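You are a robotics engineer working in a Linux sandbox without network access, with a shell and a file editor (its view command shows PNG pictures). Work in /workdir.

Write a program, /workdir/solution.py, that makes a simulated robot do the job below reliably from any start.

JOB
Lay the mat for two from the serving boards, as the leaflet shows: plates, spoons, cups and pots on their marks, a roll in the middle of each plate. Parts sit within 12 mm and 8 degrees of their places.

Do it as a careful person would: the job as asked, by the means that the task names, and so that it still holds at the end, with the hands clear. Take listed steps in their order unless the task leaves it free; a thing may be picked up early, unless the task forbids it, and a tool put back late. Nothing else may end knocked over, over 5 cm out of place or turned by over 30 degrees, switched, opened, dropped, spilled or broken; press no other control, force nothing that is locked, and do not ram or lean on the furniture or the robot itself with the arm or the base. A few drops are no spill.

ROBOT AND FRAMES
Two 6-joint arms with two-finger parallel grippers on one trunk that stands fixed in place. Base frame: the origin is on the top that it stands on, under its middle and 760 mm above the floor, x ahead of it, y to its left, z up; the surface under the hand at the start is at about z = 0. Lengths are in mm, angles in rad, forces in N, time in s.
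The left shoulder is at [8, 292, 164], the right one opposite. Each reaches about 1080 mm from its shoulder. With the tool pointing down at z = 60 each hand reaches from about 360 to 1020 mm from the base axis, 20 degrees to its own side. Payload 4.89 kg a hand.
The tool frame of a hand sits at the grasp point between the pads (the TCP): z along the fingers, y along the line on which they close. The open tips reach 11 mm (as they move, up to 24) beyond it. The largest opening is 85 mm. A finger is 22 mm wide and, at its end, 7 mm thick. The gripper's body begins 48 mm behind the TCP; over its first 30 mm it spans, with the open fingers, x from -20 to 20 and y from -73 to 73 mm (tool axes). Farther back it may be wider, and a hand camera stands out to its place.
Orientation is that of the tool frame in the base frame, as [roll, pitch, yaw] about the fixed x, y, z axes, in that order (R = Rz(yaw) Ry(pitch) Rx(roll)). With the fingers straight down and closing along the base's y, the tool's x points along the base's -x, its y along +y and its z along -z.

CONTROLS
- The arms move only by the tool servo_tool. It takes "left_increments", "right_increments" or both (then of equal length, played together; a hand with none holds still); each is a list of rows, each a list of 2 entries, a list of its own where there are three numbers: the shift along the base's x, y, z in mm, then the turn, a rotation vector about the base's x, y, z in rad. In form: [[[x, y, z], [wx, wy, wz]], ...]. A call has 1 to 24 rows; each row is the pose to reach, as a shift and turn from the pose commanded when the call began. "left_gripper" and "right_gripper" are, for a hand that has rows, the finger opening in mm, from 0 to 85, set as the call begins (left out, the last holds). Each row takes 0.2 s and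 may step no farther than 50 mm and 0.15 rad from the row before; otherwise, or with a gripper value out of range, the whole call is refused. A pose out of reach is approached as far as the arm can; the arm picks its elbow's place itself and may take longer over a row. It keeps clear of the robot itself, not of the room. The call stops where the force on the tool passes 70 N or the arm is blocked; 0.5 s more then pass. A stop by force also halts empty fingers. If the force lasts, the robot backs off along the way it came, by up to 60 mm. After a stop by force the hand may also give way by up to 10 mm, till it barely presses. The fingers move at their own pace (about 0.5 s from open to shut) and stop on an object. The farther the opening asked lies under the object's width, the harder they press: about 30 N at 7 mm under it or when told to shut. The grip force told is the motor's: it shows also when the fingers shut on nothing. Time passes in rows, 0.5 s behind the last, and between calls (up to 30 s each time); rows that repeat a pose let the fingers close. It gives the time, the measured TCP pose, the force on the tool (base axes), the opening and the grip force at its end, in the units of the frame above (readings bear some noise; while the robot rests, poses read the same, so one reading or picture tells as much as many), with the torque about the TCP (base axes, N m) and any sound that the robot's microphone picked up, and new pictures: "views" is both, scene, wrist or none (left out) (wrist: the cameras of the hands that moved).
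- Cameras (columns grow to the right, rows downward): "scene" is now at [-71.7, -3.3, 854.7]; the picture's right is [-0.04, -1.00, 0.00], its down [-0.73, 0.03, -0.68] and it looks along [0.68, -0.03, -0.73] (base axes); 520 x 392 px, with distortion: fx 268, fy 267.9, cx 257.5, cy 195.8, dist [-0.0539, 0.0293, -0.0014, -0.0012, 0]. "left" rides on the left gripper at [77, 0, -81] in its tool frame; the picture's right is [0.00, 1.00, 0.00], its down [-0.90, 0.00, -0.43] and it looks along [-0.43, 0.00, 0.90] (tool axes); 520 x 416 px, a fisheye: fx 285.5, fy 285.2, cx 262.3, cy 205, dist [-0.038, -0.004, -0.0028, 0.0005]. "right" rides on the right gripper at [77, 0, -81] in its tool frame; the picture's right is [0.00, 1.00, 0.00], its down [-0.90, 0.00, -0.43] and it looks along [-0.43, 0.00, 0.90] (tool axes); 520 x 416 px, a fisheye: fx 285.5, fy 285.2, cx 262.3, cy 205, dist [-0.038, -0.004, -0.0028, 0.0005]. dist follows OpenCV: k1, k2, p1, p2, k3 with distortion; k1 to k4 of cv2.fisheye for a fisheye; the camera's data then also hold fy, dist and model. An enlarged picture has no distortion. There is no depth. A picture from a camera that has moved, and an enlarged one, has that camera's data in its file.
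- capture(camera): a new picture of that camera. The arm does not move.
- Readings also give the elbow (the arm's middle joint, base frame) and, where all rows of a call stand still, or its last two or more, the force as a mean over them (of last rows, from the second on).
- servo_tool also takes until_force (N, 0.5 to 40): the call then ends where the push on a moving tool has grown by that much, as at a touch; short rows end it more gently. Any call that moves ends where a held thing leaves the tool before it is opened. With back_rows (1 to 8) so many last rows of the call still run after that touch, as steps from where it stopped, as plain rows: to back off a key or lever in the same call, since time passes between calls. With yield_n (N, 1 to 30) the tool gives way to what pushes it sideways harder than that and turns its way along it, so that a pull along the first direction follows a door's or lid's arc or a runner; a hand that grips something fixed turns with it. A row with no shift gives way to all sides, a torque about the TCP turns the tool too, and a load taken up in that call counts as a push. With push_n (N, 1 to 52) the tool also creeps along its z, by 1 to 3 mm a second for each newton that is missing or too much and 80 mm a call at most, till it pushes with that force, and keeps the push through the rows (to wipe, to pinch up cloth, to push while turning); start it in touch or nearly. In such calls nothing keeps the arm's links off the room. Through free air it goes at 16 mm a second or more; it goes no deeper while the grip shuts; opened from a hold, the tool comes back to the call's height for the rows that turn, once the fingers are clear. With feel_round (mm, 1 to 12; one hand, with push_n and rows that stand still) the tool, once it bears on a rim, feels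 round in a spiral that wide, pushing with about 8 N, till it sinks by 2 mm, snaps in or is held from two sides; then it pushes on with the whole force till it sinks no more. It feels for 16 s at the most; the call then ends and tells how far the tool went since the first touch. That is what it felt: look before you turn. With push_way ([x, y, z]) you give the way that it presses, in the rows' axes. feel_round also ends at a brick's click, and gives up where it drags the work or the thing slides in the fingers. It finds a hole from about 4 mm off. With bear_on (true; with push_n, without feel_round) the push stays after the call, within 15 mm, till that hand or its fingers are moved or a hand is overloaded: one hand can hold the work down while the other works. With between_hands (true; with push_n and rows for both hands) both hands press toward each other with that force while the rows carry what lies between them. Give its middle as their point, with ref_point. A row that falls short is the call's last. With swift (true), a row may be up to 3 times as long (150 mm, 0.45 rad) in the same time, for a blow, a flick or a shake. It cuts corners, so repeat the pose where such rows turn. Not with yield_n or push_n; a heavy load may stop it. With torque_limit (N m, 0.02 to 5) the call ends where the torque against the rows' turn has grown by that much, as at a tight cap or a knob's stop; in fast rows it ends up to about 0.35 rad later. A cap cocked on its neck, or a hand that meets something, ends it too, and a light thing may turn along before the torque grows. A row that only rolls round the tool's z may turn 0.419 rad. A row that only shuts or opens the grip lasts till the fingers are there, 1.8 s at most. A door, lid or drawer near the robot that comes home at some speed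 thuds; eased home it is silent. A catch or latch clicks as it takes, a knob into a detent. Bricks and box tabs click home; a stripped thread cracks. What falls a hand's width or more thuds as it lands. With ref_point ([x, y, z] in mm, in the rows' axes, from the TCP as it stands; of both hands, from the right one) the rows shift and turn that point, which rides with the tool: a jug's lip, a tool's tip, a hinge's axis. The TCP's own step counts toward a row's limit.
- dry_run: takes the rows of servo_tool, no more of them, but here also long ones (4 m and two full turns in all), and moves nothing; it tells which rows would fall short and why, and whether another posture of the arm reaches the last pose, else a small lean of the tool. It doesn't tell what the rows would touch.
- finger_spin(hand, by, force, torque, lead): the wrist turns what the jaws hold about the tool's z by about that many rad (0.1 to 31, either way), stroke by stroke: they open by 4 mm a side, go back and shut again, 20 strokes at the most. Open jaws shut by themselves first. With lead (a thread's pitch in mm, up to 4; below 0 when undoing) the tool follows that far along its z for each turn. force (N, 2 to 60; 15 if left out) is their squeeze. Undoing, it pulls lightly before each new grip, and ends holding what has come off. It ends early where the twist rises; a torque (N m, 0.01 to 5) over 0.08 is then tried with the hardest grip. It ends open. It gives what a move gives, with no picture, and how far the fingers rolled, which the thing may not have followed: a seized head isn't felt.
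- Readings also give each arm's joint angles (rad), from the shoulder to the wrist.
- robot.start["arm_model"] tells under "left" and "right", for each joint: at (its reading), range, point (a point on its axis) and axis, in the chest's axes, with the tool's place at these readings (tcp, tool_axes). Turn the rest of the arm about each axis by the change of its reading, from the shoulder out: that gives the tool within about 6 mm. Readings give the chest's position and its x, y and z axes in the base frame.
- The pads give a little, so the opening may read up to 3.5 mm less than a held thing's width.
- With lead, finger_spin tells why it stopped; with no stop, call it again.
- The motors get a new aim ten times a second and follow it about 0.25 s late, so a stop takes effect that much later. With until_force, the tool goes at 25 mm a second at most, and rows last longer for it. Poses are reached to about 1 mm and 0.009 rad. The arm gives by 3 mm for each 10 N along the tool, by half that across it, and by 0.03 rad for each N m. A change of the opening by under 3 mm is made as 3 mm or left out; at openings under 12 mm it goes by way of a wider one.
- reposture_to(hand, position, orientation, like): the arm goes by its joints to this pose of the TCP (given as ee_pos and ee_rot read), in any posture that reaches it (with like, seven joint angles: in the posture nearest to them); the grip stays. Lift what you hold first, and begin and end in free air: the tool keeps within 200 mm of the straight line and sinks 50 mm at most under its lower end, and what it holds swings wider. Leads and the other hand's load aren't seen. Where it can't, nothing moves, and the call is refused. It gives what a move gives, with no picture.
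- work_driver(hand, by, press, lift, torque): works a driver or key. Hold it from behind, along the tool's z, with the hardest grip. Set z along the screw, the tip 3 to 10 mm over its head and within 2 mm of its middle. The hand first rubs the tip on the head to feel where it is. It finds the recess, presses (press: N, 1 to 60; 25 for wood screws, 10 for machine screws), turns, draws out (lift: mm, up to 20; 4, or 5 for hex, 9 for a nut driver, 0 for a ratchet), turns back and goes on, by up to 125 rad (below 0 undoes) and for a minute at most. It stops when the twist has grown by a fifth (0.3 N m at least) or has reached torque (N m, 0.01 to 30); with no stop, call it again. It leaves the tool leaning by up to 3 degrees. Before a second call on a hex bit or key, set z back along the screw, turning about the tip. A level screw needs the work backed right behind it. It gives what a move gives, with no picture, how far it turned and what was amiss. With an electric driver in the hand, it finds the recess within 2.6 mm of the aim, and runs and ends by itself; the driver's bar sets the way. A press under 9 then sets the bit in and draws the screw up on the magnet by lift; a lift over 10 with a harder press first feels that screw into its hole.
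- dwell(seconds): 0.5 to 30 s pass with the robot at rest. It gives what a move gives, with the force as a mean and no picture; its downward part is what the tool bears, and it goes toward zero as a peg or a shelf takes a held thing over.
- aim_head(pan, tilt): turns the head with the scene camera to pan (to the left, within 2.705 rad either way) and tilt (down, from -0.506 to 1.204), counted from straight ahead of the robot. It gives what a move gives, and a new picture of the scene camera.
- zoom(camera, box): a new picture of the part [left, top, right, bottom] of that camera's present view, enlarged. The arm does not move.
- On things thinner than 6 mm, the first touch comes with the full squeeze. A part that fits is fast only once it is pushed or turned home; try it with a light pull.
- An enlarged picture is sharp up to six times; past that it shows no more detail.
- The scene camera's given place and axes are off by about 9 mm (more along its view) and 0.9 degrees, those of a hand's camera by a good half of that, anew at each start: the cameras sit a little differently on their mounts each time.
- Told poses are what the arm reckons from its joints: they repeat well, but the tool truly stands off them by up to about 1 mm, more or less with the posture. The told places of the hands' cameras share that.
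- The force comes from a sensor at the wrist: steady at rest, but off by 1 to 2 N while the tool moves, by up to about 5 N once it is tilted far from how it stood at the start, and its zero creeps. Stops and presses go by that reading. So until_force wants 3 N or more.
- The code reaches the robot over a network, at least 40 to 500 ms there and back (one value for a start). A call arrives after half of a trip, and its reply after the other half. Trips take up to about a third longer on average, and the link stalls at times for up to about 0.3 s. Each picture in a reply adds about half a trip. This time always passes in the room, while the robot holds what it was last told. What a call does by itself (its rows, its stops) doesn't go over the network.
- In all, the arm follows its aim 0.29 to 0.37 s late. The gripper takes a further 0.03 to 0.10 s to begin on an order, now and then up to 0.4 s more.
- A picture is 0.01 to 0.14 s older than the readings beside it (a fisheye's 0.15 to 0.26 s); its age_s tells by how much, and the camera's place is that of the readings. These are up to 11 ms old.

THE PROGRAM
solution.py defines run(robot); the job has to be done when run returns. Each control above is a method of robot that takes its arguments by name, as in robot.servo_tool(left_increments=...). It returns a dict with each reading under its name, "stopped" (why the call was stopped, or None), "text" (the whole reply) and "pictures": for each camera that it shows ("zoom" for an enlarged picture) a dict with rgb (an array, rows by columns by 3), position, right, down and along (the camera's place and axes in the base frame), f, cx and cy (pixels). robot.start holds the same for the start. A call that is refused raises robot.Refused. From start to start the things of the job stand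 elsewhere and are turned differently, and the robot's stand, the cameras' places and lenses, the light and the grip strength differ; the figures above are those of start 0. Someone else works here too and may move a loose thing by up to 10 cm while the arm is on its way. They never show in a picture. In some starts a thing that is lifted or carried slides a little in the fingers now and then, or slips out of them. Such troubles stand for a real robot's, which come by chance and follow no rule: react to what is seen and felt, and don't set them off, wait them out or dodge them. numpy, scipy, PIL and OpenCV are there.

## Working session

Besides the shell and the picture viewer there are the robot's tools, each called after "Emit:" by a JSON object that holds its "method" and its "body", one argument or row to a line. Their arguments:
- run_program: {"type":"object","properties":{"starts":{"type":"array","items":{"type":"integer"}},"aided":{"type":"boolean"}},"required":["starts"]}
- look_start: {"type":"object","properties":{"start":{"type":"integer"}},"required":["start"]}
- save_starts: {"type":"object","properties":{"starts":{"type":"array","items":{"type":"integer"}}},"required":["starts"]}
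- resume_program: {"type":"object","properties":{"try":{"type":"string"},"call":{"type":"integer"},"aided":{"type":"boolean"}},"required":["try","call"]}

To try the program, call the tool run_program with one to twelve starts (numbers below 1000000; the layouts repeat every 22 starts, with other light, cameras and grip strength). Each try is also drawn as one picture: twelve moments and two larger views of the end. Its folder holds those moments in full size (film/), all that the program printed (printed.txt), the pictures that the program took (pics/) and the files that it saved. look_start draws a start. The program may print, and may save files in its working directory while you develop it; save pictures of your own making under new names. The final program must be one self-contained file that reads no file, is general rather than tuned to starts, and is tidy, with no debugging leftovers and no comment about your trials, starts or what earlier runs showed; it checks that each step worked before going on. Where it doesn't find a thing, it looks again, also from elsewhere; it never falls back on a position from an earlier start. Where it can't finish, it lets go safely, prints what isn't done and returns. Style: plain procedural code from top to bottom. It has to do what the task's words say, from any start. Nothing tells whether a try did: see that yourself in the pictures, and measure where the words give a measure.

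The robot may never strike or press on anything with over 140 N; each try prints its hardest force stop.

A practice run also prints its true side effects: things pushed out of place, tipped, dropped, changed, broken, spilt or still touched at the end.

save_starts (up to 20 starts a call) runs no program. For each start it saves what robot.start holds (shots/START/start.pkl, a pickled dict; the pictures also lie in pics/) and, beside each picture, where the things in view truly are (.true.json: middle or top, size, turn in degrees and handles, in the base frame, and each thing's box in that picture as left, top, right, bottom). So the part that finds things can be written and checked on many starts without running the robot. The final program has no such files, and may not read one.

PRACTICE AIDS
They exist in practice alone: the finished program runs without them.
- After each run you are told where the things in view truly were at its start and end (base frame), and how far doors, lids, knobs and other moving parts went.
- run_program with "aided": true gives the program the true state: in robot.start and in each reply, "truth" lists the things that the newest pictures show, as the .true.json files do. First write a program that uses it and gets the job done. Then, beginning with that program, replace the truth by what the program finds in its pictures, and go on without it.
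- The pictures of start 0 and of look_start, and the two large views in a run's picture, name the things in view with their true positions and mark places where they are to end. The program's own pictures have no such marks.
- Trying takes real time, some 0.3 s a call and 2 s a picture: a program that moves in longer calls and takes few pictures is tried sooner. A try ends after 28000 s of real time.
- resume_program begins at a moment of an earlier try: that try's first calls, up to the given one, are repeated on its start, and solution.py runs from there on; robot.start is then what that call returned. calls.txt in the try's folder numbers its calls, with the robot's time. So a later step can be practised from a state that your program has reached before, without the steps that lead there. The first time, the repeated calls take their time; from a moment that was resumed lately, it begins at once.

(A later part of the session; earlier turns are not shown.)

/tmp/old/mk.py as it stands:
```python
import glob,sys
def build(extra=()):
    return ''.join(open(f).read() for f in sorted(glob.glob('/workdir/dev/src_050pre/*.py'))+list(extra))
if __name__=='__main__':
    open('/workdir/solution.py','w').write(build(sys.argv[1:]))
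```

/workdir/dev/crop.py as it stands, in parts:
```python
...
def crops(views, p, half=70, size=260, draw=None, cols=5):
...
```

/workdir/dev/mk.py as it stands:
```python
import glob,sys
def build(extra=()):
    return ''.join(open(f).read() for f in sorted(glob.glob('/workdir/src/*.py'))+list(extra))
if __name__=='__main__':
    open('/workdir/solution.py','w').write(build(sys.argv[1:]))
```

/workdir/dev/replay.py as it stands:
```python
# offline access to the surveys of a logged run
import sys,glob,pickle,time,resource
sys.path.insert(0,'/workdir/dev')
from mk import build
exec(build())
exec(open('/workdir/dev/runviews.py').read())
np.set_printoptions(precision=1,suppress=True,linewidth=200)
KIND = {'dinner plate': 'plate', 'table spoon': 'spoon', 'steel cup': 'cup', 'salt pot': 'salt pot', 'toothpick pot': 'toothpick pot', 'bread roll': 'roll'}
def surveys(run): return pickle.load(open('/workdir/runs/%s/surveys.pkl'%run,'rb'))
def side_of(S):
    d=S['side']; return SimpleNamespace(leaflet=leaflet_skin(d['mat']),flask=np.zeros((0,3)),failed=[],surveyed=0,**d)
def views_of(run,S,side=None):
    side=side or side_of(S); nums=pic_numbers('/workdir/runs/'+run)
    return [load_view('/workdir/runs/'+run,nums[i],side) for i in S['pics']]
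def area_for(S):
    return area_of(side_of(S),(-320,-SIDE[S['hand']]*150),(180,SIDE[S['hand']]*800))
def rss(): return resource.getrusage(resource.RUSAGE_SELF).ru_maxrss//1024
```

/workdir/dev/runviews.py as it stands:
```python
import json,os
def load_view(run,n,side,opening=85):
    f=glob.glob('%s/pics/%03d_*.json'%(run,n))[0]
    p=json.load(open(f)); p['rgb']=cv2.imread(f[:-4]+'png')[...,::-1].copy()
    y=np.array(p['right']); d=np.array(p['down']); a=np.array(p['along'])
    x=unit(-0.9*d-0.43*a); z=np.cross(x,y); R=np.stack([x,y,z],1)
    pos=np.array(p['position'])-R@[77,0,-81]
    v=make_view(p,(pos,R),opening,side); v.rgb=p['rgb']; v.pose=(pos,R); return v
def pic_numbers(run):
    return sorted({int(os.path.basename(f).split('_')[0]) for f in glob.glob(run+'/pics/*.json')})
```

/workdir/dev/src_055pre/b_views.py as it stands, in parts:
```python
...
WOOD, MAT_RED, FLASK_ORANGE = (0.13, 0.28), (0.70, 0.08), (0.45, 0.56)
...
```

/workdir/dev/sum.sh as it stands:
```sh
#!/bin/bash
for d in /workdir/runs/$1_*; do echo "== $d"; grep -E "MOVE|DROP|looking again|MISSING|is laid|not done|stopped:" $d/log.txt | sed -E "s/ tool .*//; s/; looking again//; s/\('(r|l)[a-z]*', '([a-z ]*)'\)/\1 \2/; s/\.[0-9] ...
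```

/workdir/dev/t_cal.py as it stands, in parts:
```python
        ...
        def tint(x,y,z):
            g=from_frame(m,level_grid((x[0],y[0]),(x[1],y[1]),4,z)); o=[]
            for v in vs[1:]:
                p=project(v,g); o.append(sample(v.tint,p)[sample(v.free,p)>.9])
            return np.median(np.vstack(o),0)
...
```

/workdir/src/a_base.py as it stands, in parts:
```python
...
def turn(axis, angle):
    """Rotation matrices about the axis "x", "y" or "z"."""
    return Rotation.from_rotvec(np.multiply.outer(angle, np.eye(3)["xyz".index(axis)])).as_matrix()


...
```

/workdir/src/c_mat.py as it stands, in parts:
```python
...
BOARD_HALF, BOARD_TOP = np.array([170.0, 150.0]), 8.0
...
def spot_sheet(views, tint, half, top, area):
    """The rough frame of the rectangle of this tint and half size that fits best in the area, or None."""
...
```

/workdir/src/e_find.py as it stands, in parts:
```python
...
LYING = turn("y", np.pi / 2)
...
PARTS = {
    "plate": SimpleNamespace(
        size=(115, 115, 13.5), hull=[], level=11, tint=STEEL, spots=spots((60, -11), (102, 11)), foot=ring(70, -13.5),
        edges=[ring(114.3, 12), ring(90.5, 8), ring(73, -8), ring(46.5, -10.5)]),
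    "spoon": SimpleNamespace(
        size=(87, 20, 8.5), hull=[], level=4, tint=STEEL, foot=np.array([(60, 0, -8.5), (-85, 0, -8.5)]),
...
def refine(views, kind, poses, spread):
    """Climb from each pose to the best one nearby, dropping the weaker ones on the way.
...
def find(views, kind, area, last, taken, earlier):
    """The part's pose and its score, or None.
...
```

Emit:
{"method": "run_program", "body": {
  "starts": [94,95,96,97,98,99,100,101,102,103,104,105]
}}

```text
start 94: the program ran to its end; ended at 889 s after 338 calls; force stops 0; side effects: none; picture: runs/056_start94/film.png
truly, at the start (base frame, mm): dinner plate middle [675.0, -543.0, 22.0], turned 90.0 degrees; table spoon middle [705.0, -385.0, 16.0], turned 180.0 degrees; steel cup middle [877.0, -349.0, 43.0], turned -83.0 degrees; bread roll middle [855.0, -480.0, 28.0], turned 180.0 degrees; salt pot middle [892.0, -584.0, 45.0], turned 75.0 degrees; dinner plate middle [690.0, 463.0, 22.0], turned 90.0 degrees; table spoon middle [618.0, 274.0, 13.0], turned 14.0 degrees; steel cup middle [847.0, 272.0, 43.0], turned 77.0 degrees; bread roll middle [889.0, 369.0, 28.0], turned -140.0 degrees; toothpick pot middle [876.0, 555.0, 45.0], turned 65.0 degrees; table laying leaflet middle [535.0, -40.0, 143.0], turned 90.0 degrees; left serving board middle [725.0, -510.0, 4.0], turned 90.0 degrees; printed table mat middle [760.0, -40.0, 2.0], turned 90.0 degrees; bag of rolls middle [253.0, 80.0, 30.0]; bag of snacks middle [296.0, -96.0, 32.0]; red cloth middle [408.0, -651.0, 13.0], its own corners [[357.0, -520.0, 3.0], [330.0, -669.0, 6.0], [351.0, -742.0, 23.0], [466.0, -549.0, 21.0]], 51% lying open
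truly, at the end (base frame, mm): dinner plate middle [785.0, -227.0, 18.0], turned 90.0 degrees; table spoon middle [799.0, -76.0, 12.0], turned -180.0 degrees; steel cup middle [653.0, -77.0, 40.0], turned -105.0 degrees; bread roll middle [786.0, -224.0, 27.0], turned 90.0 degrees; salt pot middle [643.0, -318.0, 41.0], turned 86.0 degrees; dinner plate middle [785.0, 81.0, 18.0], turned 135.0 degrees; table spoon middle [800.0, 223.0, 12.0], turned -180.0 degrees; steel cup middle [652.0, 227.0, 40.0], turned 83.0 degrees; bread roll middle [786.0, 79.0, 27.0], turned 90.0 degrees; toothpick pot middle [642.0, -1.0, 41.0], turned 45.0 degrees; left serving board middle [725.0, -510.0, 4.0], turned 90.0 degrees; right serving board middle [740.0, 430.0, 4.0], turned 90.0 degrees
the mat is laid

start 95: the program ran to its end; ended at 878 s after 368 calls; force stops 0; side effects: none; picture: runs/056_start95/film.png
truly, at the start (base frame, mm): dinner plate middle [675.0, -543.0, 22.0], turned 90.0 degrees; table spoon middle [724.0, -324.0, 14.0], turned -68.0 degrees; steel cup middle [883.0, -368.0, 44.0], turned -157.0 degrees; bread roll middle [855.0, -480.0, 28.0], turned 180.0 degrees; salt pot middle [850.0, -546.0, 45.0], turned 175.0 degrees; dinner plate middle [690.0, 463.0, 22.0], turned 90.0 degrees; table spoon middle [720.0, 305.0, 16.0], turned 180.0 degrees; steel cup middle [906.0, 308.0, 44.0], turned -113.0 degrees; bread roll middle [919.0, 434.0, 27.0], turned 13.0 degrees; toothpick pot middle [860.0, 515.0, 45.0], turned 53.0 degrees; left serving board middle [725.0, -510.0, 4.0], turned 90.0 degrees; table laying leaflet middle [535.0, -40.0, 143.0], turned 90.0 degrees; pot holder middle [292.0, 287.0, 9.0]; bag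 of rolls middle [253.0, 80.0, 30.0]; printed table mat middle [760.0, -40.0, 2.0], turned 90.0 degrees; right serving board middle [740.0, 430.0, 4.0], turned 90.0 degrees
truly, at the end (base frame, mm): dinner plate middle [786.0, -225.0, 18.0], turned 105.0 degrees; table spoon middle [799.0, -76.0, 12.0], turned -180.0 degrees; steel cup middle [653.0, -76.0, 40.0], turned -129.0 degrees; bread roll middle [786.0, -222.0, 27.0], turned 90.0 degrees; salt pot middle [644.0, -316.0, 41.0], turned -174.0 degrees; dinner plate middle [787.0, 82.0, 18.0], turned -14.0 degrees; table spoon middle [798.0, 224.0, 12.0], turned -180.0 degrees; steel cup middle [654.0, 222.0, 40.0], turned -126.0 degrees; bread roll middle [787.0, 79.0, 27.0], turned 90.0 degrees; toothpick pot middle [643.0, -1.0, 41.0], turned 34.0 degrees; left serving board middle [725.0, -510.0, 4.0], turned 90.0 degrees; right serving board middle [740.0, 430.0, 4.0], turned 90.0 degrees
the mat is laid

start 96: the program ran to its end; ended at 831 s after 346 calls; force stops 0; side effects: none; picture: runs/056_start96/film.png
truly, at the start (base frame, mm): dinner plate middle [675.0, -643.0, 22.0], turned 90.0 degrees; table spoon middle [705.0, -485.0, 16.0], turned 180.0 degrees; steel cup middle [853.0, -478.0, 44.0], turned -171.0 degrees; bread roll middle [850.0, -731.0, 28.0], turned 89.0 degrees; salt pot middle [887.0, -653.0, 45.0], turned -98.0 degrees; dinner plate middle [690.0, 363.0, 22.0], turned 90.0 degrees; table spoon middle [705.0, 196.0, 16.0], turned -5.0 degrees; steel cup middle [893.0, 201.0, 44.0], turned -180.0 degrees; bread roll middle [866.0, 347.0, 28.0], turned -17.0 degrees; toothpick pot middle [858.0, 472.0, 45.0], turned -11.0 degrees; table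 laying leaflet middle [535.0, -140.0, 143.0], turned 90.0 degrees; left serving board middle [725.0, -610.0, 4.0], turned 90.0 degrees; printed table mat middle [760.0, -140.0, 2.0], turned 90.0 degrees; bag of rolls middle [253.0, -20.0, 30.0]; pot holder middle [292.0, 187.0, 9.0]; bag of snacks middle [296.0, -196.0, 32.0]
truly, at the end (base frame, mm): dinner plate middle [784.0, -325.0, 18.0], turned 90.0 degrees; table spoon middle [798.0, -177.0, 12.0], turned 180.0 degrees; steel cup middle [652.0, -177.0, 40.0], turned -142.0 degrees; bread roll middle [785.0, -324.0, 27.0], turned 91.0 degrees; salt pot middle [642.0, -417.0, 41.0], turned -84.0 degrees; dinner plate middle [784.0, -20.0, 18.0], turned -15.0 degrees; table spoon middle [798.0, 123.0, 12.0], turned -180.0 degrees; steel cup middle [653.0, 123.0, 40.0], turned 165.0 degrees; bread roll middle [785.0, -21.0, 27.0], turned 90.0 degrees; toothpick pot middle [641.0, -102.0, 41.0], turned -55.0 degrees; orange flask middle [600.0, 555.0, 124.0], turned -90.0 degrees; left serving board middle [725.0, -610.0, 4.0], turned 90.0 degrees; right serving board middle [740.0, 330.0, 4.0], turned 90.0 degrees; red cloth middle [408.0, -751.0, 13.0], its own corners [[357.0, -620.0, 3.0], [330.0, -769.0, 6.0], [351.0, -842.0, 23.0], [466.0, -649.0, 21.0]], 51% lying open
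the toothpick pot is not where it was seen; looking again
the mat is laid

start 97: the simulator could not run this start; take another

start 98: the program ran to its end; ended at 965 s after 404 calls; force stops 0; side effects: none; picture: runs/056_start98/film.png
truly, at the start (base frame, mm): dinner plate middle [645.0, -608.0, 22.0], turned 88.0 degrees; table spoon middle [761.0, -380.0, 14.0], turned -82.0 degrees; steel cup middle [894.0, -366.0, 44.0], turned 80.0 degrees; bread roll middle [855.0, -480.0, 28.0], turned 180.0 degrees; salt pot middle [876.0, -600.0, 45.0], turned 116.0 degrees; dinner plate middle [620.0, 458.0, 22.0], turned 0.0 degrees; table spoon middle [720.0, 305.0, 16.0], turned 180.0 degrees; steel cup middle [582.0, 225.0, 25.0], turned 156.0 degrees; bread roll middle [806.0, 505.0, 28.0], turned -27.0 degrees; toothpick pot middle [787.0, 407.0, 45.0], turned -88.0 degrees; table laying leaflet middle [535.0, -40.0, 143.0], turned 90.0 degrees; left serving board middle [725.0, -510.0, 4.0], turned 90.0 degrees; red cloth middle [408.0, -651.0, 13.0], its own corners [[357.0, -520.0, 3.0], [330.0, -669.0, 6.0], [351.0, -742.0, 23.0], [466.0, -549.0, 21.0]], 51% lying open; bag of rolls middle [253.0, 80.0, 30.0]; printed table mat middle [760.0, -40.0, 2.0], turned 90.0 degrees; pot holder middle [292.0, 287.0, 9.0]
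truly, at the end (base frame, mm): dinner plate middle [786.0, -224.0, 18.0], turned 104.0 degrees; table spoon middle [799.0, -76.0, 12.0], turned 180.0 degrees; steel cup middle [652.0, -76.0, 40.0], turned 102.0 degrees; bread roll middle [786.0, -224.0, 27.0], turned 91.0 degrees; salt pot middle [641.0, -317.0, 41.0], turned 142.0 degrees; dinner plate middle [788.0, 75.0, 18.0], turned 30.0 degrees; table spoon middle [799.0, 224.0, 12.0], turned -180.0 degrees; steel cup middle [647.0, 221.0, 40.0], turned 19.0 degrees; bread roll middle [787.0, 78.0, 27.0], turned 91.0 degrees; toothpick pot middle [642.0, 0.0, 41.0], turned -107.0 degrees; orange flask middle [600.0, 655.0, 124.0], turned -90.0 degrees; left serving board middle [725.0, -510.0, 4.0], turned 90.0 degrees; right serving board middle [740.0, 430.0, 4.0], turned 90.0 degrees; drinking bottle middle [570.0, 785.0, 117.0], turned -90.0 degrees; red cloth middle [408.0, -651.0, 13.0], its own corners [[357.0, -520.0, 3.0], [330.0, -669.0, 6.0], [351.0, -742.0, 23.0], [466.0, -549.0, 21.0]], 51% lying open
the cup is not where it was seen; looking again
the cup is not where it was seen; looking again
the mat is laid

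start 99: the program ran to its end; ended at 888 s after 385 calls; force stops 0; side effects: none; picture: runs/056_start99/film.png
truly, at the start (base frame, mm): dinner plate middle [665.0, -663.0, 22.0], turned 170.0 degrees; table spoon middle [643.0, -482.0, 16.0], turned -1.0 degrees; steel cup middle [883.0, -481.0, 44.0], turned 2.0 degrees; bread roll middle [884.0, -596.0, 28.0], turned -159.0 degrees; salt pot middle [799.0, -489.0, 45.0], turned -106.0 degrees; dinner plate middle [690.0, 363.0, 22.0], turned 90.0 degrees; table spoon middle [702.0, 142.0, 14.0], turned 114.0 degrees; steel cup middle [872.0, 198.0, 44.0], turned 174.0 degrees; bread roll middle [903.0, 301.0, 28.0], turned -11.0 degrees; toothpick pot middle [801.0, 182.0, 45.0], turned 166.0 degrees; table laying leaflet middle [535.0, -140.0, 143.0], turned 90.0 degrees; right serving board middle [740.0, 330.0, 4.0], turned 90.0 degrees; left serving board middle [720.0, -614.0, 4.0], turned 89.0 degrees; printed table mat middle [760.0, -140.0, 2.0], turned 90.0 degrees; red cloth middle [408.0, -751.0, 13.0], its own corners [[357.0, -620.0, 3.0], [331.0, -769.0, 6.0], [351.0, -842.0, 23.0], [466.0, -649.0, 21.0]], 51% lying open; pot holder middle [292.0, 187.0, 9.0]
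truly, at the end (base frame, mm): dinner plate middle [790.0, -319.0, 18.0], turned 156.0 degrees; table spoon middle [799.0, -176.0, 12.0], turned 180.0 degrees; steel cup middle [650.0, -175.0, 40.0], turned 34.0 degrees; bread roll middle [788.0, -319.0, 27.0], turned 91.0 degrees; salt pot middle [642.0, -416.0, 41.0], turned -95.0 degrees; dinner plate middle [785.0, -24.0, 18.0], turned 148.0 degrees; table spoon middle [798.0, 123.0, 12.0], turned 180.0 degrees; steel cup middle [652.0, 122.0, 40.0], turned 170.0 degrees; bread roll middle [787.0, -23.0, 27.0], turned 91.0 degrees; toothpick pot middle [643.0, -101.0, 41.0], turned 159.0 degrees; orange flask middle [600.0, 555.0, 124.0], turned -90.0 degrees; left serving board middle [720.0, -614.0, 4.0], turned 89.0 degrees; right serving board middle [740.0, 330.0, 4.0], turned 90.0 degrees
the mat is laid

start 100: the program ran to its end; ended at 824 s after 361 calls; force stops 0; side effects: none; picture: runs/056_start100/film.png
truly, at the start (base frame, mm): dinner plate middle [675.0, -543.0, 22.0], turned 90.0 degrees; table spoon middle [705.0, -385.0, 16.0], turned 180.0 degrees; steel cup middle [874.0, -348.0, 43.0], turned 76.0 degrees; bread roll middle [855.0, -480.0, 28.0], turned 180.0 degrees; salt pot middle [847.0, -637.0, 45.0], turned 111.0 degrees; dinner plate middle [690.0, 463.0, 22.0], turned 90.0 degrees; table spoon middle [692.0, 246.0, 14.0], turned 109.0 degrees; steel cup middle [882.0, 302.0, 44.0], turned 95.0 degrees; bread roll middle [925.0, 448.0, 25.0], turned -78.0 degrees; toothpick pot middle [857.0, 545.0, 45.0], turned -130.0 degrees; table laying leaflet middle [535.0, -40.0, 143.0], turned 90.0 degrees; toothpick tube middle [263.0, -211.0, 11.0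], turned -44.0 degrees; lid middle [249.0, -226.0, 11.0], turned -44.0 degrees; left serving board middle [725.0, -510.0, 4.0], turned 90.0 degrees; bag of snacks middle [296.0, -96.0, 32.0]; printed table mat middle [760.0, -40.0, 2.0], turned 90.0 degrees
truly, at the end (base frame, mm): dinner plate middle [787.0, -225.0, 18.0], turned 91.0 degrees; table spoon middle [799.0, -76.0, 12.0], turned 180.0 degrees; steel cup middle [653.0, -75.0, 40.0], turned 113.0 degrees; bread roll middle [788.0, -222.0, 27.0], turned 90.0 degrees; salt pot middle [643.0, -317.0, 41.0], turned 132.0 degrees; dinner plate middle [786.0, 81.0, 18.0], turned 135.0 degrees; table spoon middle [798.0, 224.0, 12.0], turned 179.0 degrees; steel cup middle [654.0, 223.0, 40.0], turned 85.0 degrees; bread roll middle [790.0, 78.0, 27.0], turned 88.0 degrees; toothpick pot middle [644.0, -1.0, 41.0], turned -162.0 degrees; left serving board middle [725.0, -510.0, 4.0], turned 90.0 degrees; right serving board middle [740.0, 430.0, 4.0], turned 90.0 degrees
the mat is laid

start 101: the program ran to its end; ended at 850 s after 309 calls; force stops 0; side effects: none; picture: runs/056_start101/film.png
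truly, at the start (base frame, mm): dinner plate middle [675.0, -543.0, 22.0], turned 90.0 degrees; table spoon middle [644.0, -335.0, 13.0], turned -41.0 degrees; steel cup middle [877.0, -366.0, 44.0], turned 23.0 degrees; bread roll middle [855.0, -480.0, 28.0], turned 180.0 degrees; salt pot middle [773.0, -374.0, 45.0], turned -20.0 degrees; dinner plate middle [690.0, 463.0, 22.0], turned 90.0 degrees; table spoon middle [676.0, 276.0, 13.0], turned -162.0 degrees; steel cup middle [899.0, 282.0, 44.0], turned 145.0 degrees; bread roll middle [869.0, 422.0, 28.0], turned -177.0 degrees; toothpick pot middle [891.0, 558.0, 45.0], turned -169.0 degrees; table laying leaflet middle [535.0, -40.0, 143.0], turned 90.0 degrees; left serving board middle [725.0, -510.0, 4.0], turned 90.0 degrees; printed table mat middle [760.0, -40.0, 2.0], turned 90.0 degrees; bag of rolls middle [253.0, 80.0, 30.0]; pot holder middle [292.0, 287.0, 9.0]; bag of snacks middle [296.0, -96.0, 32.0]
truly, at the end (base frame, mm): dinner plate middle [788.0, -221.0, 18.0], turned 105.0 degrees; table spoon middle [798.0, -77.0, 12.0], turned 180.0 degrees; steel cup middle [651.0, -77.0, 40.0], turned 49.0 degrees; bread roll middle [787.0, -223.0, 27.0], turned 91.0 degrees; salt pot middle [642.0, -317.0, 41.0], turned -16.0 degrees; dinner plate middle [786.0, 82.0, 18.0], turned 120.0 degrees; table spoon middle [799.0, 224.0, 12.0], turned 180.0 degrees; steel cup middle [652.0, 223.0, 40.0], turned 139.0 degrees; bread roll middle [785.0, 79.0, 27.0], turned 90.0 degrees; toothpick pot middle [643.0, -3.0, 41.0], turned 177.0 degrees; left serving board middle [725.0, -510.0, 4.0], turned 90.0 degrees; right serving board middle [740.0, 430.0, 4.0], turned 90.0 degrees; red cloth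 middle [408.0, -651.0, 13.0], its own corners [[357.0, -520.0, 3.0], [330.0, -669.0, 6.0], [351.0, -742.0, 23.0], [466.0, -549.0, 21.0]], 51% lying open
the mat is laid

start 102: the simulator could not run this start; take another

start 103: the program ran to its end; ended at 894 s after 366 calls; force stops 0; side effects: none; picture: runs/056_start103/film.png
truly, at the start (base frame, mm): dinner plate middle [675.0, -593.0, 22.0], turned 90.0 degrees; table spoon middle [705.0, -435.0, 16.0], turned 180.0 degrees; steel cup middle [876.0, -403.0, 43.0], turned 118.0 degrees; bread roll middle [879.0, -585.0, 28.0], turned 132.0 degrees; salt pot middle [886.0, -673.0, 45.0], turned 11.0 degrees; dinner plate middle [666.0, 407.0, 22.0], turned -179.0 degrees; table spoon middle [673.0, 210.0, 13.0], turned 34.0 degrees; steel cup middle [836.0, 267.0, 44.0], turned -151.0 degrees; bread roll middle [870.0, 350.0, 28.0], turned 180.0 degrees; toothpick pot middle [880.0, 451.0, 45.0], turned 36.0 degrees; table laying leaflet middle [535.0, -90.0, 143.0], turned 90.0 degrees; toothpick tube middle [263.0, -261.0, 11.0], turned -44.0 degrees; lid middle [249.0, -276.0, 11.0], turned -44.0 degrees; left serving board middle [725.0, -560.0, 4.0], turned 90.0 degrees; red cloth middle [408.0, -701.0, 13.0], its own corners [[357.0, -570.0, 3.0], [331.0, -719.0, 6.0], [351.0, -792.0, 23.0], [466.0, -599.0, 21.0]], 51% lying open; printed table mat middle [760.0, -90.0, 2.0], turned 90.0 degrees
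truly, at the end (base frame, mm): dinner plate middle [786.0, -269.0, 18.0], turned 105.0 degrees; table spoon middle [799.0, -127.0, 12.0], turned 180.0 degrees; steel cup middle [652.0, -127.0, 40.0], turned 143.0 degrees; bread roll middle [784.0, -272.0, 27.0], turned 89.0 degrees; salt pot middle [642.0, -366.0, 41.0], turned 35.0 degrees; dinner plate middle [788.0, 26.0, 18.0], turned -120.0 degrees; table spoon middle [793.0, 175.0, 12.0], turned 179.0 degrees; steel cup middle [649.0, 174.0, 40.0], turned -157.0 degrees; bread roll middle [784.0, 25.0, 27.0], turned 90.0 degrees; toothpick pot middle [639.0, -49.0, 41.0], turned -11.0 degrees; left serving board middle [725.0, -560.0, 4.0], turned 90.0 degrees; right serving board middle [740.0, 380.0, 4.0], turned 90.0 degrees
the mat is laid

start 104: the simulator could not run this start; take another

start 105: the program ran to its end; ended at 843 s after 366 calls; force stops 0; side effects: none; picture: runs/056_start105/film.png
truly, at the start (base frame, mm): dinner plate middle [675.0, -543.0, 22.0], turned 90.0 degrees; table spoon middle [667.0, -387.0, 16.0], turned -4.0 degrees; steel cup middle [879.0, -352.0, 43.0], turned -176.0 degrees; bread roll middle [855.0, -480.0, 28.0], turned 180.0 degrees; salt pot middle [892.0, -557.0, 45.0], turned -155.0 degrees; dinner plate middle [690.0, 463.0, 22.0], turned 90.0 degrees; table spoon middle [660.0, 267.0, 10.0], turned 1.0 degrees; steel cup middle [907.0, 323.0, 44.0], turned 152.0 degrees; bread roll middle [870.0, 400.0, 28.0], turned 180.0 degrees; toothpick pot middle [833.0, 632.0, 18.0], turned 3.0 degrees; table laying leaflet middle [535.0, -40.0, 143.0], turned 90.0 degrees; left serving board middle [725.0, -510.0,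 4.0], turned 90.0 degrees; bag of rolls middle [253.0, 80.0, 30.0]; printed table mat middle [760.0, -40.0, 2.0], turned 90.0 degrees; pot holder middle [292.0, 287.0, 9.0]; toothpick tube middle [263.0, -211.0, 11.0], turned -44.0 degrees
truly, at the end (base frame, mm): dinner plate middle [787.0, -226.0, 18.0], turned 104.0 degrees; table spoon middle [798.0, -75.0, 12.0], turned 179.0 degrees; steel cup middle [651.0, -76.0, 40.0], turned -132.0 degrees; bread roll middle [786.0, -223.0, 27.0], turned 90.0 degrees; salt pot middle [643.0, -317.0, 41.0], turned -144.0 degrees; dinner plate middle [782.0, 82.0, 18.0], turned 0.0 degrees; table spoon middle [799.0, 225.0, 12.0], turned -180.0 degrees; steel cup middle [652.0, 224.0, 40.0], turned 147.0 degrees; bread roll middle [784.0, 81.0, 27.0], turned 89.0 degrees; toothpick pot middle [641.0, 1.0, 41.0], turned 110.0 degrees; left serving board middle [725.0, -510.0, 4.0], turned 90.0 degrees; right serving board middle [740.0, 430.0, 4.0], turned 90.0 degrees
the mat is laid
```

```bash
cd /workdir; for s in 96 98 103; do echo == $s; grep -E "MOVE|TROUBLE|MISSING|close look False" runs/056_start$s/log.txt | sed -E "s/ tool .*//; s/ +/ /g" | cut -c1-120; done; for d in runs/056_*; do echo $d $(grep -c MOVE $d/log.txt) $(grep -c -i sound $d/log.txt) $(grep -E "servo" $d/log.txt | grep -E "\['" | sed -E "s/.*\['//" | cut -c1-60 | sort | uniq -c | tr '\n' ';'); done
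```

```text
== 96
[38] MOVE ('right', 'plate') cost 104 [ 675.4 -642.7 21.5] -> [ 786.3 -322.5 17.5]
[64] MOVE ('left', 'plate') cost 59 [689.3 362.5 21.5] -> [786. -23.2 17.5]
[92] MOVE ('right', 'spoon') cost 47 [ 706.4 -486. 15.1] -> [ 799.4 -176.8 12.5]
[117] MOVE ('left', 'spoon') cost 65 [704.4 194.9 14.4] -> [799.1 123. 12.5]
[144] MOVE ('right', 'cup') cost 32 [ 851.9 -480.4 43.9] -> [ 652.2 -176.8 40. ]
[170] MOVE ('left', 'cup') cost 25 [892. 200.2 42.1] -> [651.9 122.9 40. ]
[197] MOVE ('left', 'toothpick pot') cost 51 [860.5 469.4 42.4] -> [ 641.7 -101.5 41. ]
[200] close look False [-1.9 -1.3 0.1] 0.08
[201] TROUBLE the toothpick pot is not where it was seen
[229] MOVE ('left', 'toothpick pot') cost 51 [861.5 471.9 42. ] -> [ 641.7 -101.5 41. ]
[255] MOVE ('right', 'salt pot') cost 29 [ 887.5 -654. 45.5] -> [ 642.1 -417.7 41. ]
[280] MOVE ('right', 'roll') cost 41 [ 850.2 -731.6 28.5] -> [ 785. -324.1 26.5]
[306] MOVE ('left', 'roll') cost 50 [865.5 346.1 28.6] -> [784.8 -21.9 26.5]
== 98
[38] MISSING ('left', 'cup') 0.19128817974375067
[38] MOVE ('right', 'spoon') cost 111 [ 759.9 -379.1 13.2] -> [753.8 -73.9 12.5]
[64] MOVE ('right', 'plate') cost 65 [ 643.7 -607.3 21.5] -> [ 785.1 -221.9 17.5]
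[90] MOVE ('left', 'plate') cost 67 [619.1 458.5 21.5] -> [785.7 78.1 17.5]
[116] MOVE ('right', 'spoon') cost 59 [752.5 -73.1 10.5] -> [798.3 -76.3 12.5]
[143] MOVE ('left', 'spoon') cost 30 [720.3 305.6 13.8] -> [798.9 224.3 12.5]
[168] MOVE ('right', 'cup') cost 32 [ 892.7 -367.7 43.7] -> [651.1 -76.2 40. ]
[194] MOVE ('left', 'cup') cost 76 [562.8 226.2 34.7] -> [651.7 224.3 40. ]
[197] close look False [2.5 7.6 0. ] 0.09
[198] TROUBLE the cup is not where it was seen
[226] MOVE ('left', 'cup') cost 85 [562.7 225.7 32.2] -> [651.7 224.3 40. ]
[252] MOVE ('left', 'cup') cost 16 [643.9 221.5 45. ] -> [651.7 224.3 40. ]
[255] close look False [-2.8 -1.6 -0. ] 0.07
[256] TROUBLE the cup is not where it was seen
[284] MOVE ('left', 'toothpick pot') cost 52 [785.5 406.2 44.8] -> [641.4 -0.1 41. ]
[309] MOVE ('right', 'salt pot') cost 34 [ 875. -600.1 45.2] -> [ 640.9 -317. 41. ]
[334] MOVE ('right', 'roll') cost 47 [ 853.7 -479.9 29.1] -> [ 785. -223. 26.5]
[363] MOVE ('left', 'roll') cost 62 [805.4 505. 28.6] -> [786.5 77. 26.5]
== 103
[38] MOVE ('right', 'cup') cost 125 [ 875.2 -402. 44.5] -> [657.7 -76. 38. ]
[65] MOVE ('right', 'plate') cost 46 [ 674.3 -593.3 21.5] -> [ 785.1 -272.1 17.5]
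[93] MOVE ('left', 'plate') cost 118 [662.2 408. 21.5] -> [782.8 29.6 17.5]
[119] MOVE ('left', 'plate') cost 113 [777.6 36.6 17.5] -> [782.8 29.6 17.5]
[145] MOVE ('right', 'spoon') cost 54 [ 704.9 -435.2 14.6] -> [ 798.2 -126.4 12.5]
[170] MOVE ('left', 'spoon') cost 55 [668.5 210.6 12.8] -> [795.8 175.8 12.5]
[196] MOVE ('right', 'cup') cost 27 [657.1 -75.6 36.8] -> [ 651. -126.4 40. ]
[223] MOVE ('left', 'cup') cost 23 [831.5 268.7 43. ] -> [648.6 175.7 40. ]
[248] MOVE ('left', 'toothpick pot') cost 50 [876.3 451.7 43.9] -> [638.6 -48.7 41. ]
[274] MOVE ('right', 'salt pot') cost 36 [ 884.8 -673.5 45.6] -> [ 640.9 -367.3 41. ]
[299] MOVE ('right', 'roll') cost 44 [ 877.9 -585.3 28.2] -> [ 784.7 -271. 26.5]
[326] MOVE ('left', 'roll') cost 45 [866.3 351.5 27.4] -> [783.9 28.9 26.5]
runs/056_start100 12 0
runs/056_start101 10 0
runs/056_start102 9 0
runs/056_start103 12 0
runs/056_start104 9 0
runs/056_start105 12 0
runs/056_start94 11 0
runs/056_start95 12 0
runs/056_start96 11 0
runs/056_start97 7 0
runs/056_start98 13 0
runs/056_start99 13 0
```

```bash
cd /workdir; for s in 97 102 104; do echo == $s; ls runs/056_start$s | tr '\n' ' '; echo; grep -E "MOVE|TROUBLE" runs/056_start$s/log.txt | sed -E "s/ tool .*//; s/ +/ /g" | cut -c1-120 | tail -4; tail -8 runs/056_start$s/log.txt | cut -c1-200; ls -la --time-style=full-iso runs/056_start$s/log.txt; tail -2 runs/056_start$s/calls.txt 2>/dev/null | cut -c1-300; done; ls -d runs/*_start4 runs/*_start86; ls -la --time-style=full-iso runs/056_*/log.txt
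```

```text
== 97
log.txt pics printed.txt solution.py surveys.pkl 
[119] MOVE ('right', 'spoon') cost 60 [753.6 -72.5 10.5] -> [798.8 -76.1 12.5]
[146] MOVE ('left', 'spoon') cost 61 [717.2 275.6 11.6] -> [798.6 223.7 12.5]
[173] MOVE ('right', 'cup') cost 31 [ 883.3 -369.1 44.8] -> [651.6 -76. 40. ]
[199] MOVE ('left', 'cup') cost 25 [878.1 294.3 44. ] -> [651.4 223.6 40. ]
[199]      roll          [ 864.9 -480.9   29.8] yaw 1.5 tilt 0 sc 0.56    
[199] MOVE ('left', 'cup') cost 25 [878.1 294.3  44. ] -> [651.4 223.6  40. ] tool [878.1 294.3  60. ] [  0.   0. -10.] [651.4 223.6  56. ] [  0.   0. -10.] lift 45
[202]     servo l 6 uf 3.5 pos [878.3 294.4 105.4] F [ 0.1 -0.2  0.6] w 74.8 ff 0.2 |  []
[203]     close look True [ 0.7 -1.3 -0.9] 0.30
[204]     servo l 13 uf 3.5 pos [878.1 294.3  60. ] F [0.  0.2 0.3] w 74.8 ff 0.0 |  []
[205]     servo l 4 uf None pos [878.1 294.3  60. ] F [-0.1  0.4  0.5] w 54.4 ff 19.8 |  []
[209]     servo l 9 uf 3.5 pos [651.7 223.8  55.9] F [-0.1  0.7  1.4] w 54.4 ff 19.6 | stopped in row 9 (left hand): the force on the tool changed by as much []
[210]     servo l 4 uf None pos [651.7 223.8  55.9] F [-0.4  0.4  0.8] w 66.4 ff 0.1 |  []
-rw-r--r-- 1 agent agent 9401 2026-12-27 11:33:36.434757921 +0000 runs/056_start97/log.txt
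== 102
log.txt pics printed.txt solution.py surveys.pkl 
[165] MOVE ('right', 'cup') cost 34 [ 852.3 -558. 43.2] -> [651.4 -77.4 40. ]
[192] MOVE ('left', 'cup') cost 24 [860. 316.6 43.7] -> [651.4 224.4 40. ]
[217] MOVE ('left', 'toothpick pot') cost 55 [854.5 560.9 45. ] -> [641.5 0. 41. ]
[243] MOVE ('right', 'salt pot') cost 26 [ 857.7 -645.1 45.1] -> [ 641.1 -318.3 41. ]
[243]      roll          [860.8 487.4  28.8] yaw -167.4 tilt 0 sc 0.50    
[243] MOVE ('right', 'salt pot') cost 26 [ 857.7 -645.1   45.1] -> [ 641.1 -318.3   41. ] tool [ 857.7 -645.1   61.1] [ 1.8  1.7 -9.7] [ 641.1 -318.3   57. ] [ 1.2  2.1 -9.7] lift 25
[245]     servo r 6 uf 3.5 pos [ 857.9 -645.8  106. ] F [-0.5  0.6 -0.8] w 56.2 ff 0.1 |  []
[246]     close look True [-0.3 -0.1  0.8] 0.38
[247]     servo r 13 uf 3.5 pos [ 857.6 -644.7   60.9] F [-0.7  0.4 -0.7] w 56.2 ff 0.1 |  []
[248]     servo r 4 uf None pos [ 857.5 -644.7   61.2] F [-0.9  0.3 -0.6] w 36.1 ff 27.7 |  []
[252]     servo r 6 uf 3.5 pos [ 640.8 -318.5   57.3] F [-0.7  0.3 -0.5] w 36.1 ff 27.7 | stopped in row 6 (right hand): the force on the tool changed by as muc []
[253]     servo r 4 uf None pos [ 640.8 -318.5   57.2] F [-0.6  0.  -1.7] w 47.5 ff 0.0 |  []
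-rw-r--r-- 1 agent agent 11953 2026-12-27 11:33:31.726757722 +0000 runs/056_start102/log.txt
== 104
log.txt pics printed.txt solution.py surveys.pkl 
[169] MOVE ('right', 'cup') cost 32 [ 882.2 -408.9 43.3] -> [651.6 -76. 40. ]
[195] MOVE ('left', 'cup') cost 26 [882.6 288. 44.2] -> [652.9 223.8 40. ]
[221] MOVE ('left', 'toothpick pot') cost 53 [903.8 479.4 45.2] -> [642.8 -0.6 41. ]
[247] MOVE ('right', 'salt pot') cost 23 [ 827.5 -544.4 45.4] -> [ 641.4 -316.8 41. ]
[247]      roll          [870.6 400.4  28.5] yaw -179.8 tilt 0 sc 0.51    
[247] MOVE ('right', 'salt pot') cost 23 [ 827.5 -544.4   45.4] -> [ 641.4 -316.8   41. ] tool [ 827.5 -544.4   61.4] [ 1.9  1.6 -9.7] [ 641.4 -316.8   57. ] [ 1.2  2.1 -9.7] lift 25
[249]     servo r 6 uf 3.5 pos [ 827.6 -543.8  106.8] F [ 0.5  0.9 -0.5] w 56.4 ff 0.1 |  []
[250]     close look True [-0.1 -1.   0.6] 0.40
[251]     servo r 13 uf 3.5 pos [ 827.  -544.7   61.6] F [ 0.8  0.3 -0.4] w 56.4 ff 0.1 |  []
[252]     servo r 4 uf None pos [ 826.9 -544.6   61.8] F [ 0.8  0.5 -0.2] w 35.6 ff 19.3 |  []
[256]     servo r 6 uf 3.5 pos [ 641.1 -317.1   58. ] F [0.1 0.7 0.5] w 35.6 ff 19.7 | stopped in row 6 (right hand): the force on the tool changed by as muc []
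[257]     servo r 4 uf None pos [ 641.1 -317.    57.9] F [ 0.1  0.9 -0.4] w 48.0 ff 0.1 |  []
-rw-r--r-- 1 agent agent 12256 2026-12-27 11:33:41.710758143 +0000 runs/056_start104/log.txt
-rw-r--r-- 1 agent agent 17140 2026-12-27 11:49:05.222797095 +0000 runs/056_start100/log.txt
-rw-r--r-- 1 agent agent 14235 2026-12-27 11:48:34.746795810 +0000 runs/056_start101/log.txt
-rw-r--r-- 1 agent agent 11953 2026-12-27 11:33:31.726757722 +0000 runs/056_start102/log.txt
-rw-r--r-- 1 agent agent 17008 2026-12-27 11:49:30.186798148 +0000 runs/056_start103/log.txt
-rw-r--r-- 1 agent agent 12256 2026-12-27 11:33:41.710758143 +0000 runs/056_start104/log.txt
-rw-r--r-- 1 agent agent 17434 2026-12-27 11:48:22.274795284 +0000 runs/056_start105/log.txt
-rw-r--r-- 1 agent agent 15874 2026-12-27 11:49:16.106797554 +0000 runs/056_start94/log.txt
-rw-r--r-- 1 agent agent 17475 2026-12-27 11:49:35.102798356 +0000 runs/056_start95/log.txt
-rw-r--r-- 1 agent agent 15225 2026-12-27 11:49:22.938797843 +0000 runs/056_start96/log.txt
-rw-r--r-- 1 agent agent  9401 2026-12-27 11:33:36.434757921 +0000 runs/056_start97/log.txt
-rw-r--r-- 1 agent agent 17587 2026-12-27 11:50:34.606800865 +0000 runs/056_start98/log.txt
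-rw-r--r-- 1 agent agent 18314 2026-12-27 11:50:02.570799514 +0000 runs/056_start99/log.txtls: cannot access 'runs/*_start4': No such file or directory
ls: cannot access 'runs/*_start86': No such file or directory
```

```bash
cd /workdir; ls runs/056_start94/pics | tail -2; tail -3 runs/056_start94/calls.txt | cut -c1-200; ls runs/056_start97/pics | grep png | tr '\n' ' ' | tail -c 400; echo; ls runs/056_start102/pics | grep png | tr '\n' ' ' | tail -c 300;  echo; ls runs/056_start104/pics | grep png | tr '\n' ' ' | tail -c 300; echo; uptime; ls -d runs/04[23]*
```

```text
385_zoom.json
385_zoom.png
336 885.5 s zoom
337 888.5 s servo_tool
338 889.0 s zoom
oom.png 143_zoom.png 145_zoom.png 147_zoom.png 152_right.png 165_zoom.png 167_zoom.png 169_zoom.png 171_zoom.png 173_zoom.png 175_zoom.png 178_zoom.png 182_left.png 195_zoom.png 197_zoom.png 199_zoom.png 201_zoom.png 203_zoom.png 206_zoom.png 208_zoom.png 211_right.png 223_zoom.png 226_zoom.png 228_zoom.png 230_zoom.png 232_zoom.png 234_zoom.png 236_zoom.png 241_left.png 253_zoom.png 255_zoom.png 
229_zoom.png 232_left.png 243_zoom.png 245_zoom.png 247_zoom.png 249_zoom.png 251_zoom.png 254_zoom.png 256_zoom.png 259_left.png 271_zoom.png 273_zoom.png 275_zoom.png 278_zoom.png 280_zoom.png 282_zoom.png 284_zoom.png 287_right.png 298_zoom.png 300_zoom.png 302_zoom.png 304_zoom.png 306_zoom.png 
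220_zoom.png 222_zoom.png 224_zoom.png 226_zoom.png 228_zoom.png 230_zoom.png 234_left.png 246_zoom.png 248_zoom.png 250_zoom.png 252_zoom.png 254_zoom.png 256_zoom.png 258_zoom.png 262_left.png 274_zoom.png 276_zoom.png 278_zoom.png 280_zoom.png 282_zoom.png 284_zoom.png 286_zoom.png 290_right.png 
 11:51:46 up 10:51,  0 users,  load average: 0.31, 10.08, 13.27
runs/042_start81
runs/043_start58
runs/043_start70
runs/043_start72
runs/043_start83
runs/043_start84
runs/043_start85
runs/043_start87
runs/043_start88
runs/043_start90
runs/043_start92
runs/043_start93
```

```bash
cd /workdir; cat > dev/t_mem.py <<'E'
exec(open('/workdir/dev/replay.py').read())
print('base',rss())
run='054_start8'; SS=surveys(run); S=SS[12]; side=side_of(S)
views=views_of(run,S,side); print(len(views),views[0].logs.shape,views[0].logs.dtype,views[0].tint.dtype,[e.dtype for e in views[0].edges],rss())
earlier=views_of(run,SS[8],side)[:7]; print(rss())
for kind in PARTS:
    f=find(views,kind,area_for(S),None,[],earlier); print(kind,rss())
spot_sheet(views, WOOD, BOARD_HALF, BOARD_TOP, area_for(S)); print(rss())
E
OMP_NUM_THREADS=1 python dev/t_mem.py
```

```text
base 95
21 (520, 520, 3) float32 float32 [dtype('float32'), dtype('float32')] 348
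427
plate 453
spoon 454
cup 454
salt pot 454
toothpick pot 454
roll 454
454
```

```bash
cd /workdir; grep -E "  cup |MISSING" runs/056_start98/log.txt | cut -c1-140 | head -24; ls -d runs/*_start{10,32,54,76,98} 2>/dev/null; cat dev/crop.py | head -30
```

```text
[20]      cup           [ 890.9 -366.8   44.1] yaw 2.3 tilt 0 sc 0.28    
[38]      MISSING ('left', 'cup') 0.19128817974375067
[64]      cup           [ 890.7 -366.5   44. ] yaw 4.5 tilt 0 sc 0.28    
[90]      cup           [ 890.5 -366.7   44. ] yaw 7.2 tilt 0 sc 0.28    
[116]      cup           [563.  226.8  32.8] yaw 91.2 tilt 90 sc 0.18    
[143]      cup           [ 892.7 -367.7   43.7] yaw 8.9 tilt 0 sc 0.29    
[168]      cup           [562.8 226.2  34.7] yaw 90.9 tilt 90 sc 0.22    
[194]      cup           [649.2 -75.1  36.5] yaw -0.8 tilt 0 sc 0.47 ON 
[226]      cup           [562.7 225.7  32.2] yaw 90.6 tilt 90 sc 0.19    
[252]      cup           [643.9 221.5  45. ] yaw -5.2 tilt 0 sc 0.33    
[284]      cup           [644.6 221.3  41.6] yaw -5.5 tilt 0 sc 0.25 ON 
[309]      cup           [644.  221.5  44.4] yaw -7.7 tilt 0 sc 0.34 ON 
[334]      cup           [649.6 -74.5  36.8] yaw -0.1 tilt 0 sc 0.47 ON 
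[363]      cup           [649.6 -74.2  36.3] yaw 1.3 tilt 0 sc 0.47 ON 
[390]      cup           [644.1 221.9  43.9] yaw -6.8 tilt 0 sc 0.33 ON 
[404]      cup           [649.5 -74.4  36.9] yaw 0.7 tilt 0 sc 0.48 ON 
runs/013_start10
runs/014_start32
runs/016_start10
runs/017_start10
runs/018_start10
runs/022_start10
runs/033_start76
runs/048_start10
runs/056_start98
# crops around a 3D point in the views of a survey:  crop.py RUN survey x y z [half_mm]
import sys
exec(open('/workdir/dev/replay.py').read())
def crops(views, p, half=70, size=260, draw=None, cols=5):
    ims=[]
    for v in views:
        c=project(v,np.array(p,float)); d=(np.array(p)-v.place)@v.axes[2]
        if d<50 or not (0<c[0]<v.rgb.shape[1] and 0<c[1]<v.rgb.shape[0]): continue
        s=size/2/(half*v.focal[0]/d)
        M=np.array([[s,0,size/2-s*c[0]],[0,s,size/2-s*c[1]]])
        im=cv2.warpAffine(v.rgb[...,::-1],M,(size,size),flags=cv2.INTER_CUBIC)
        for kind,pose,col in draw or []:
            pts=outline(kind,pose,v)[0]; px=project(v,placed(pose,pts))@M[:,:2].T+M[:,2]
            for q in px: cv2.circle(im,(int(q[0]),int(q[1])),1,col,-1)
        ims.append(im)
    if not ims: return np.zeros((size,size*cols,3),np.uint8)
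    while len(ims)%cols: ims.append(ims[0]*0)
    return np.vstack([np.hstack(ims[i:i+cols]) for i in range(0,len(ims),cols)])
if __name__=='__main__':
    run=sys.argv[1]; S=surveys(run)[int(sys.argv[2])]; views=views_of(run,S)
    cv2.imwrite('/workdir/v/crop.png',crops(views,[float(a) for a in sys.argv[3:6]],float(sys.argv[6]) if len(sys.argv)>6 else 70))
```

```bash
cd /workdir; cat > dev/t_l10.py <<'E'
exec(open('/workdir/dev/crop.py').read().split("if __name__")[0])
run='056_start98'; SS=surveys(run); print([(i,S['hand'],len(S['pics'])) for i,S in enumerate(SS)])
S=SS[8]; side=side_of(S); views=views_of(run,S,side)
pose=S['parts']['left','cup']; print(pose[0],pose[1][:,2]*10)
p=np.array([582,225,25.])
f=refine(views,'cup',[(p,turn('z',y)@LYING) for y in np.arange(0,6.28,0.2)],(2,2,2,.05,.05,.05)); print('true',f.score,f.pose[0],f.pose[1][:,2]*10)
cv2.imwrite('/workdir/v/crop.png',crops(views,p,60,300,[('cup',pose,(0,0,255)),('cup',f.pose,(0,255,0))],cols=4))
E
OMP_NUM_THREADS=1 python dev/t_l10.py; grep -E "^\[(19[4-9]|2[0-5][0-9])\]" runs/056_start98/log.txt | grep -v -E "plate|spoon|roll|tooth|print|locate" | cut -c1-190
```

```text
[(0, 'right', 8), (1, 'left', 8), (2, 'right', 7), (3, 'right', 7), (4, 'left', 7), (5, 'right', 7), (6, 'left', 7), (7, 'right', 7), (8, 'left', 14), (9, 'left', 7), (10, 'left', 14), (11, 'left', 7), (12, 'right', 7), (13, 'right', 7), (14, 'left', 7), (15, 'right', 7)]
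[562.7 225.7  32.2] [-0.1 10.   0. ]
true 0.20388155628411614 [578.  226.3  25.7] [ -0.8 -10.   -0. ]
[194]      cup           [649.2 -75.1  36.5] yaw -0.8 tilt 0 sc 0.47 ON 
[194]      salt pot      [ 875.  -600.1   45.2] yaw -11.2 tilt 0 sc 0.43    
[194] MOVE ('left', 'cup') cost 76 [562.8 226.2  34.7] -> [651.7 224.3  40. ] tool [562.7 232.2  34.7] [ 0.1 -5.7 -8.2] [651.7 224.3  46. ] [-4.1 -7.1 -5.7] lift 75
[196]     servo l 11 uf 3.5 pos [562.4 232.   80. ] F [ 0.4 -0.9 -0.3] w 74.4 ff 0.0 |  []
[197]     close look False [2.5 7.6 0. ] 0.09
[198] TROUBLE the cup is not where it was seen
[226]      cup           [562.7 225.7  32.2] yaw 90.6 tilt 90 sc 0.19    
[226] MOVE ('left', 'cup') cost 85 [562.7 225.7  32.2] -> [651.7 224.3  40. ] tool [562.6 231.7  32.2] [ 0.  -4.2 -9.1] [651.7 224.3  46. ] [-7.9 -4.5 -4.2] lift 78
[228]     servo l 11 uf 3.5 pos [562.8 232.   77.4] F [ 0.2 -0.7  0.2] w 74.4 ff 0.1 |  []
[229]     close look True [0.6 2.6 0.1] 0.14
[230]     servo l 13 uf 3.5 pos [562.5 231.9  32.5] F [ 0.1 -0.3  0.1] w 74.4 ff 0.1 |  []
[231]     servo l 4 uf None pos [562.6 232.   32.7] F [-0.4 -0.6  3. ] w 51.6 ff 32.6 |  []
[236]     servo l 13 uf 3.5 pos [652.  224.3  49.1] F [ 1.2 -0.5  2.2] w 51.6 ff 32.7 | stopped in row 13 (left hand): the force on the tool changed by as muc []
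[237]     servo l 4 uf None pos [652.2 224.3  48.7] F [ 1.2 -0.5  3.1] w 66.0 ff 0.0 |  []
[252]      cup           [643.9 221.5  45. ] yaw -5.2 tilt 0 sc 0.33    
[252] MOVE ('left', 'cup') cost 16 [643.9 221.5  45. ] -> [651.7 224.3  40. ] tool [643.9 221.5  61. ] [-1.4 -2.  -9.7] [651.7 224.3  56. ] [-1.2 -2.1 -9.7] lift 25
[254]     servo l 6 uf 3.5 pos [644.2 221.7 106.2] F [0.1 0.2 0.7] w 74.0 ff 0.0 |  []
[255]     close look False [-2.8 -1.6 -0. ] 0.07
[256] TROUBLE the cup is not where it was seen
```

View /workdir/v/crop.png

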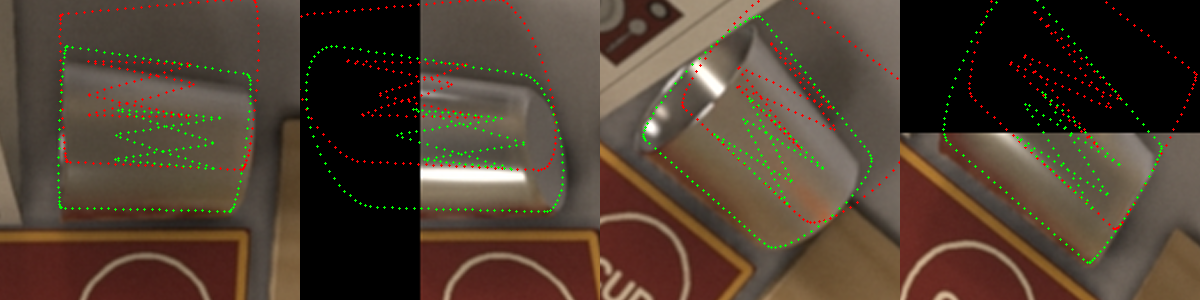

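```bash
cd /workdir; OMP_NUM_THREADS=1 python dev/crop.py 056_start98 14 647 221 50 60; python - <<'E'
import pickle
for S in pickle.load(open('/workdir/runs/056_start98/surveys.pkl','rb'))[-2:]: print(len(S['truth']))
E
ls runs/056_start98 runs/056_start98/film
```

```text
0
0
runs/056_start98:
calls.txt
film
film.png
log.txt
pics
printed.txt
solution.py
surveys.pkl

runs/056_start98/film:
00_0s.png
01_26s.png
02_75s.png
03_119s.png
04_157s.png
05_224s.png
06_288s.png
07_414s.png
08_513s.png
09_634s.png
10_895s.png
11_965s.png
```

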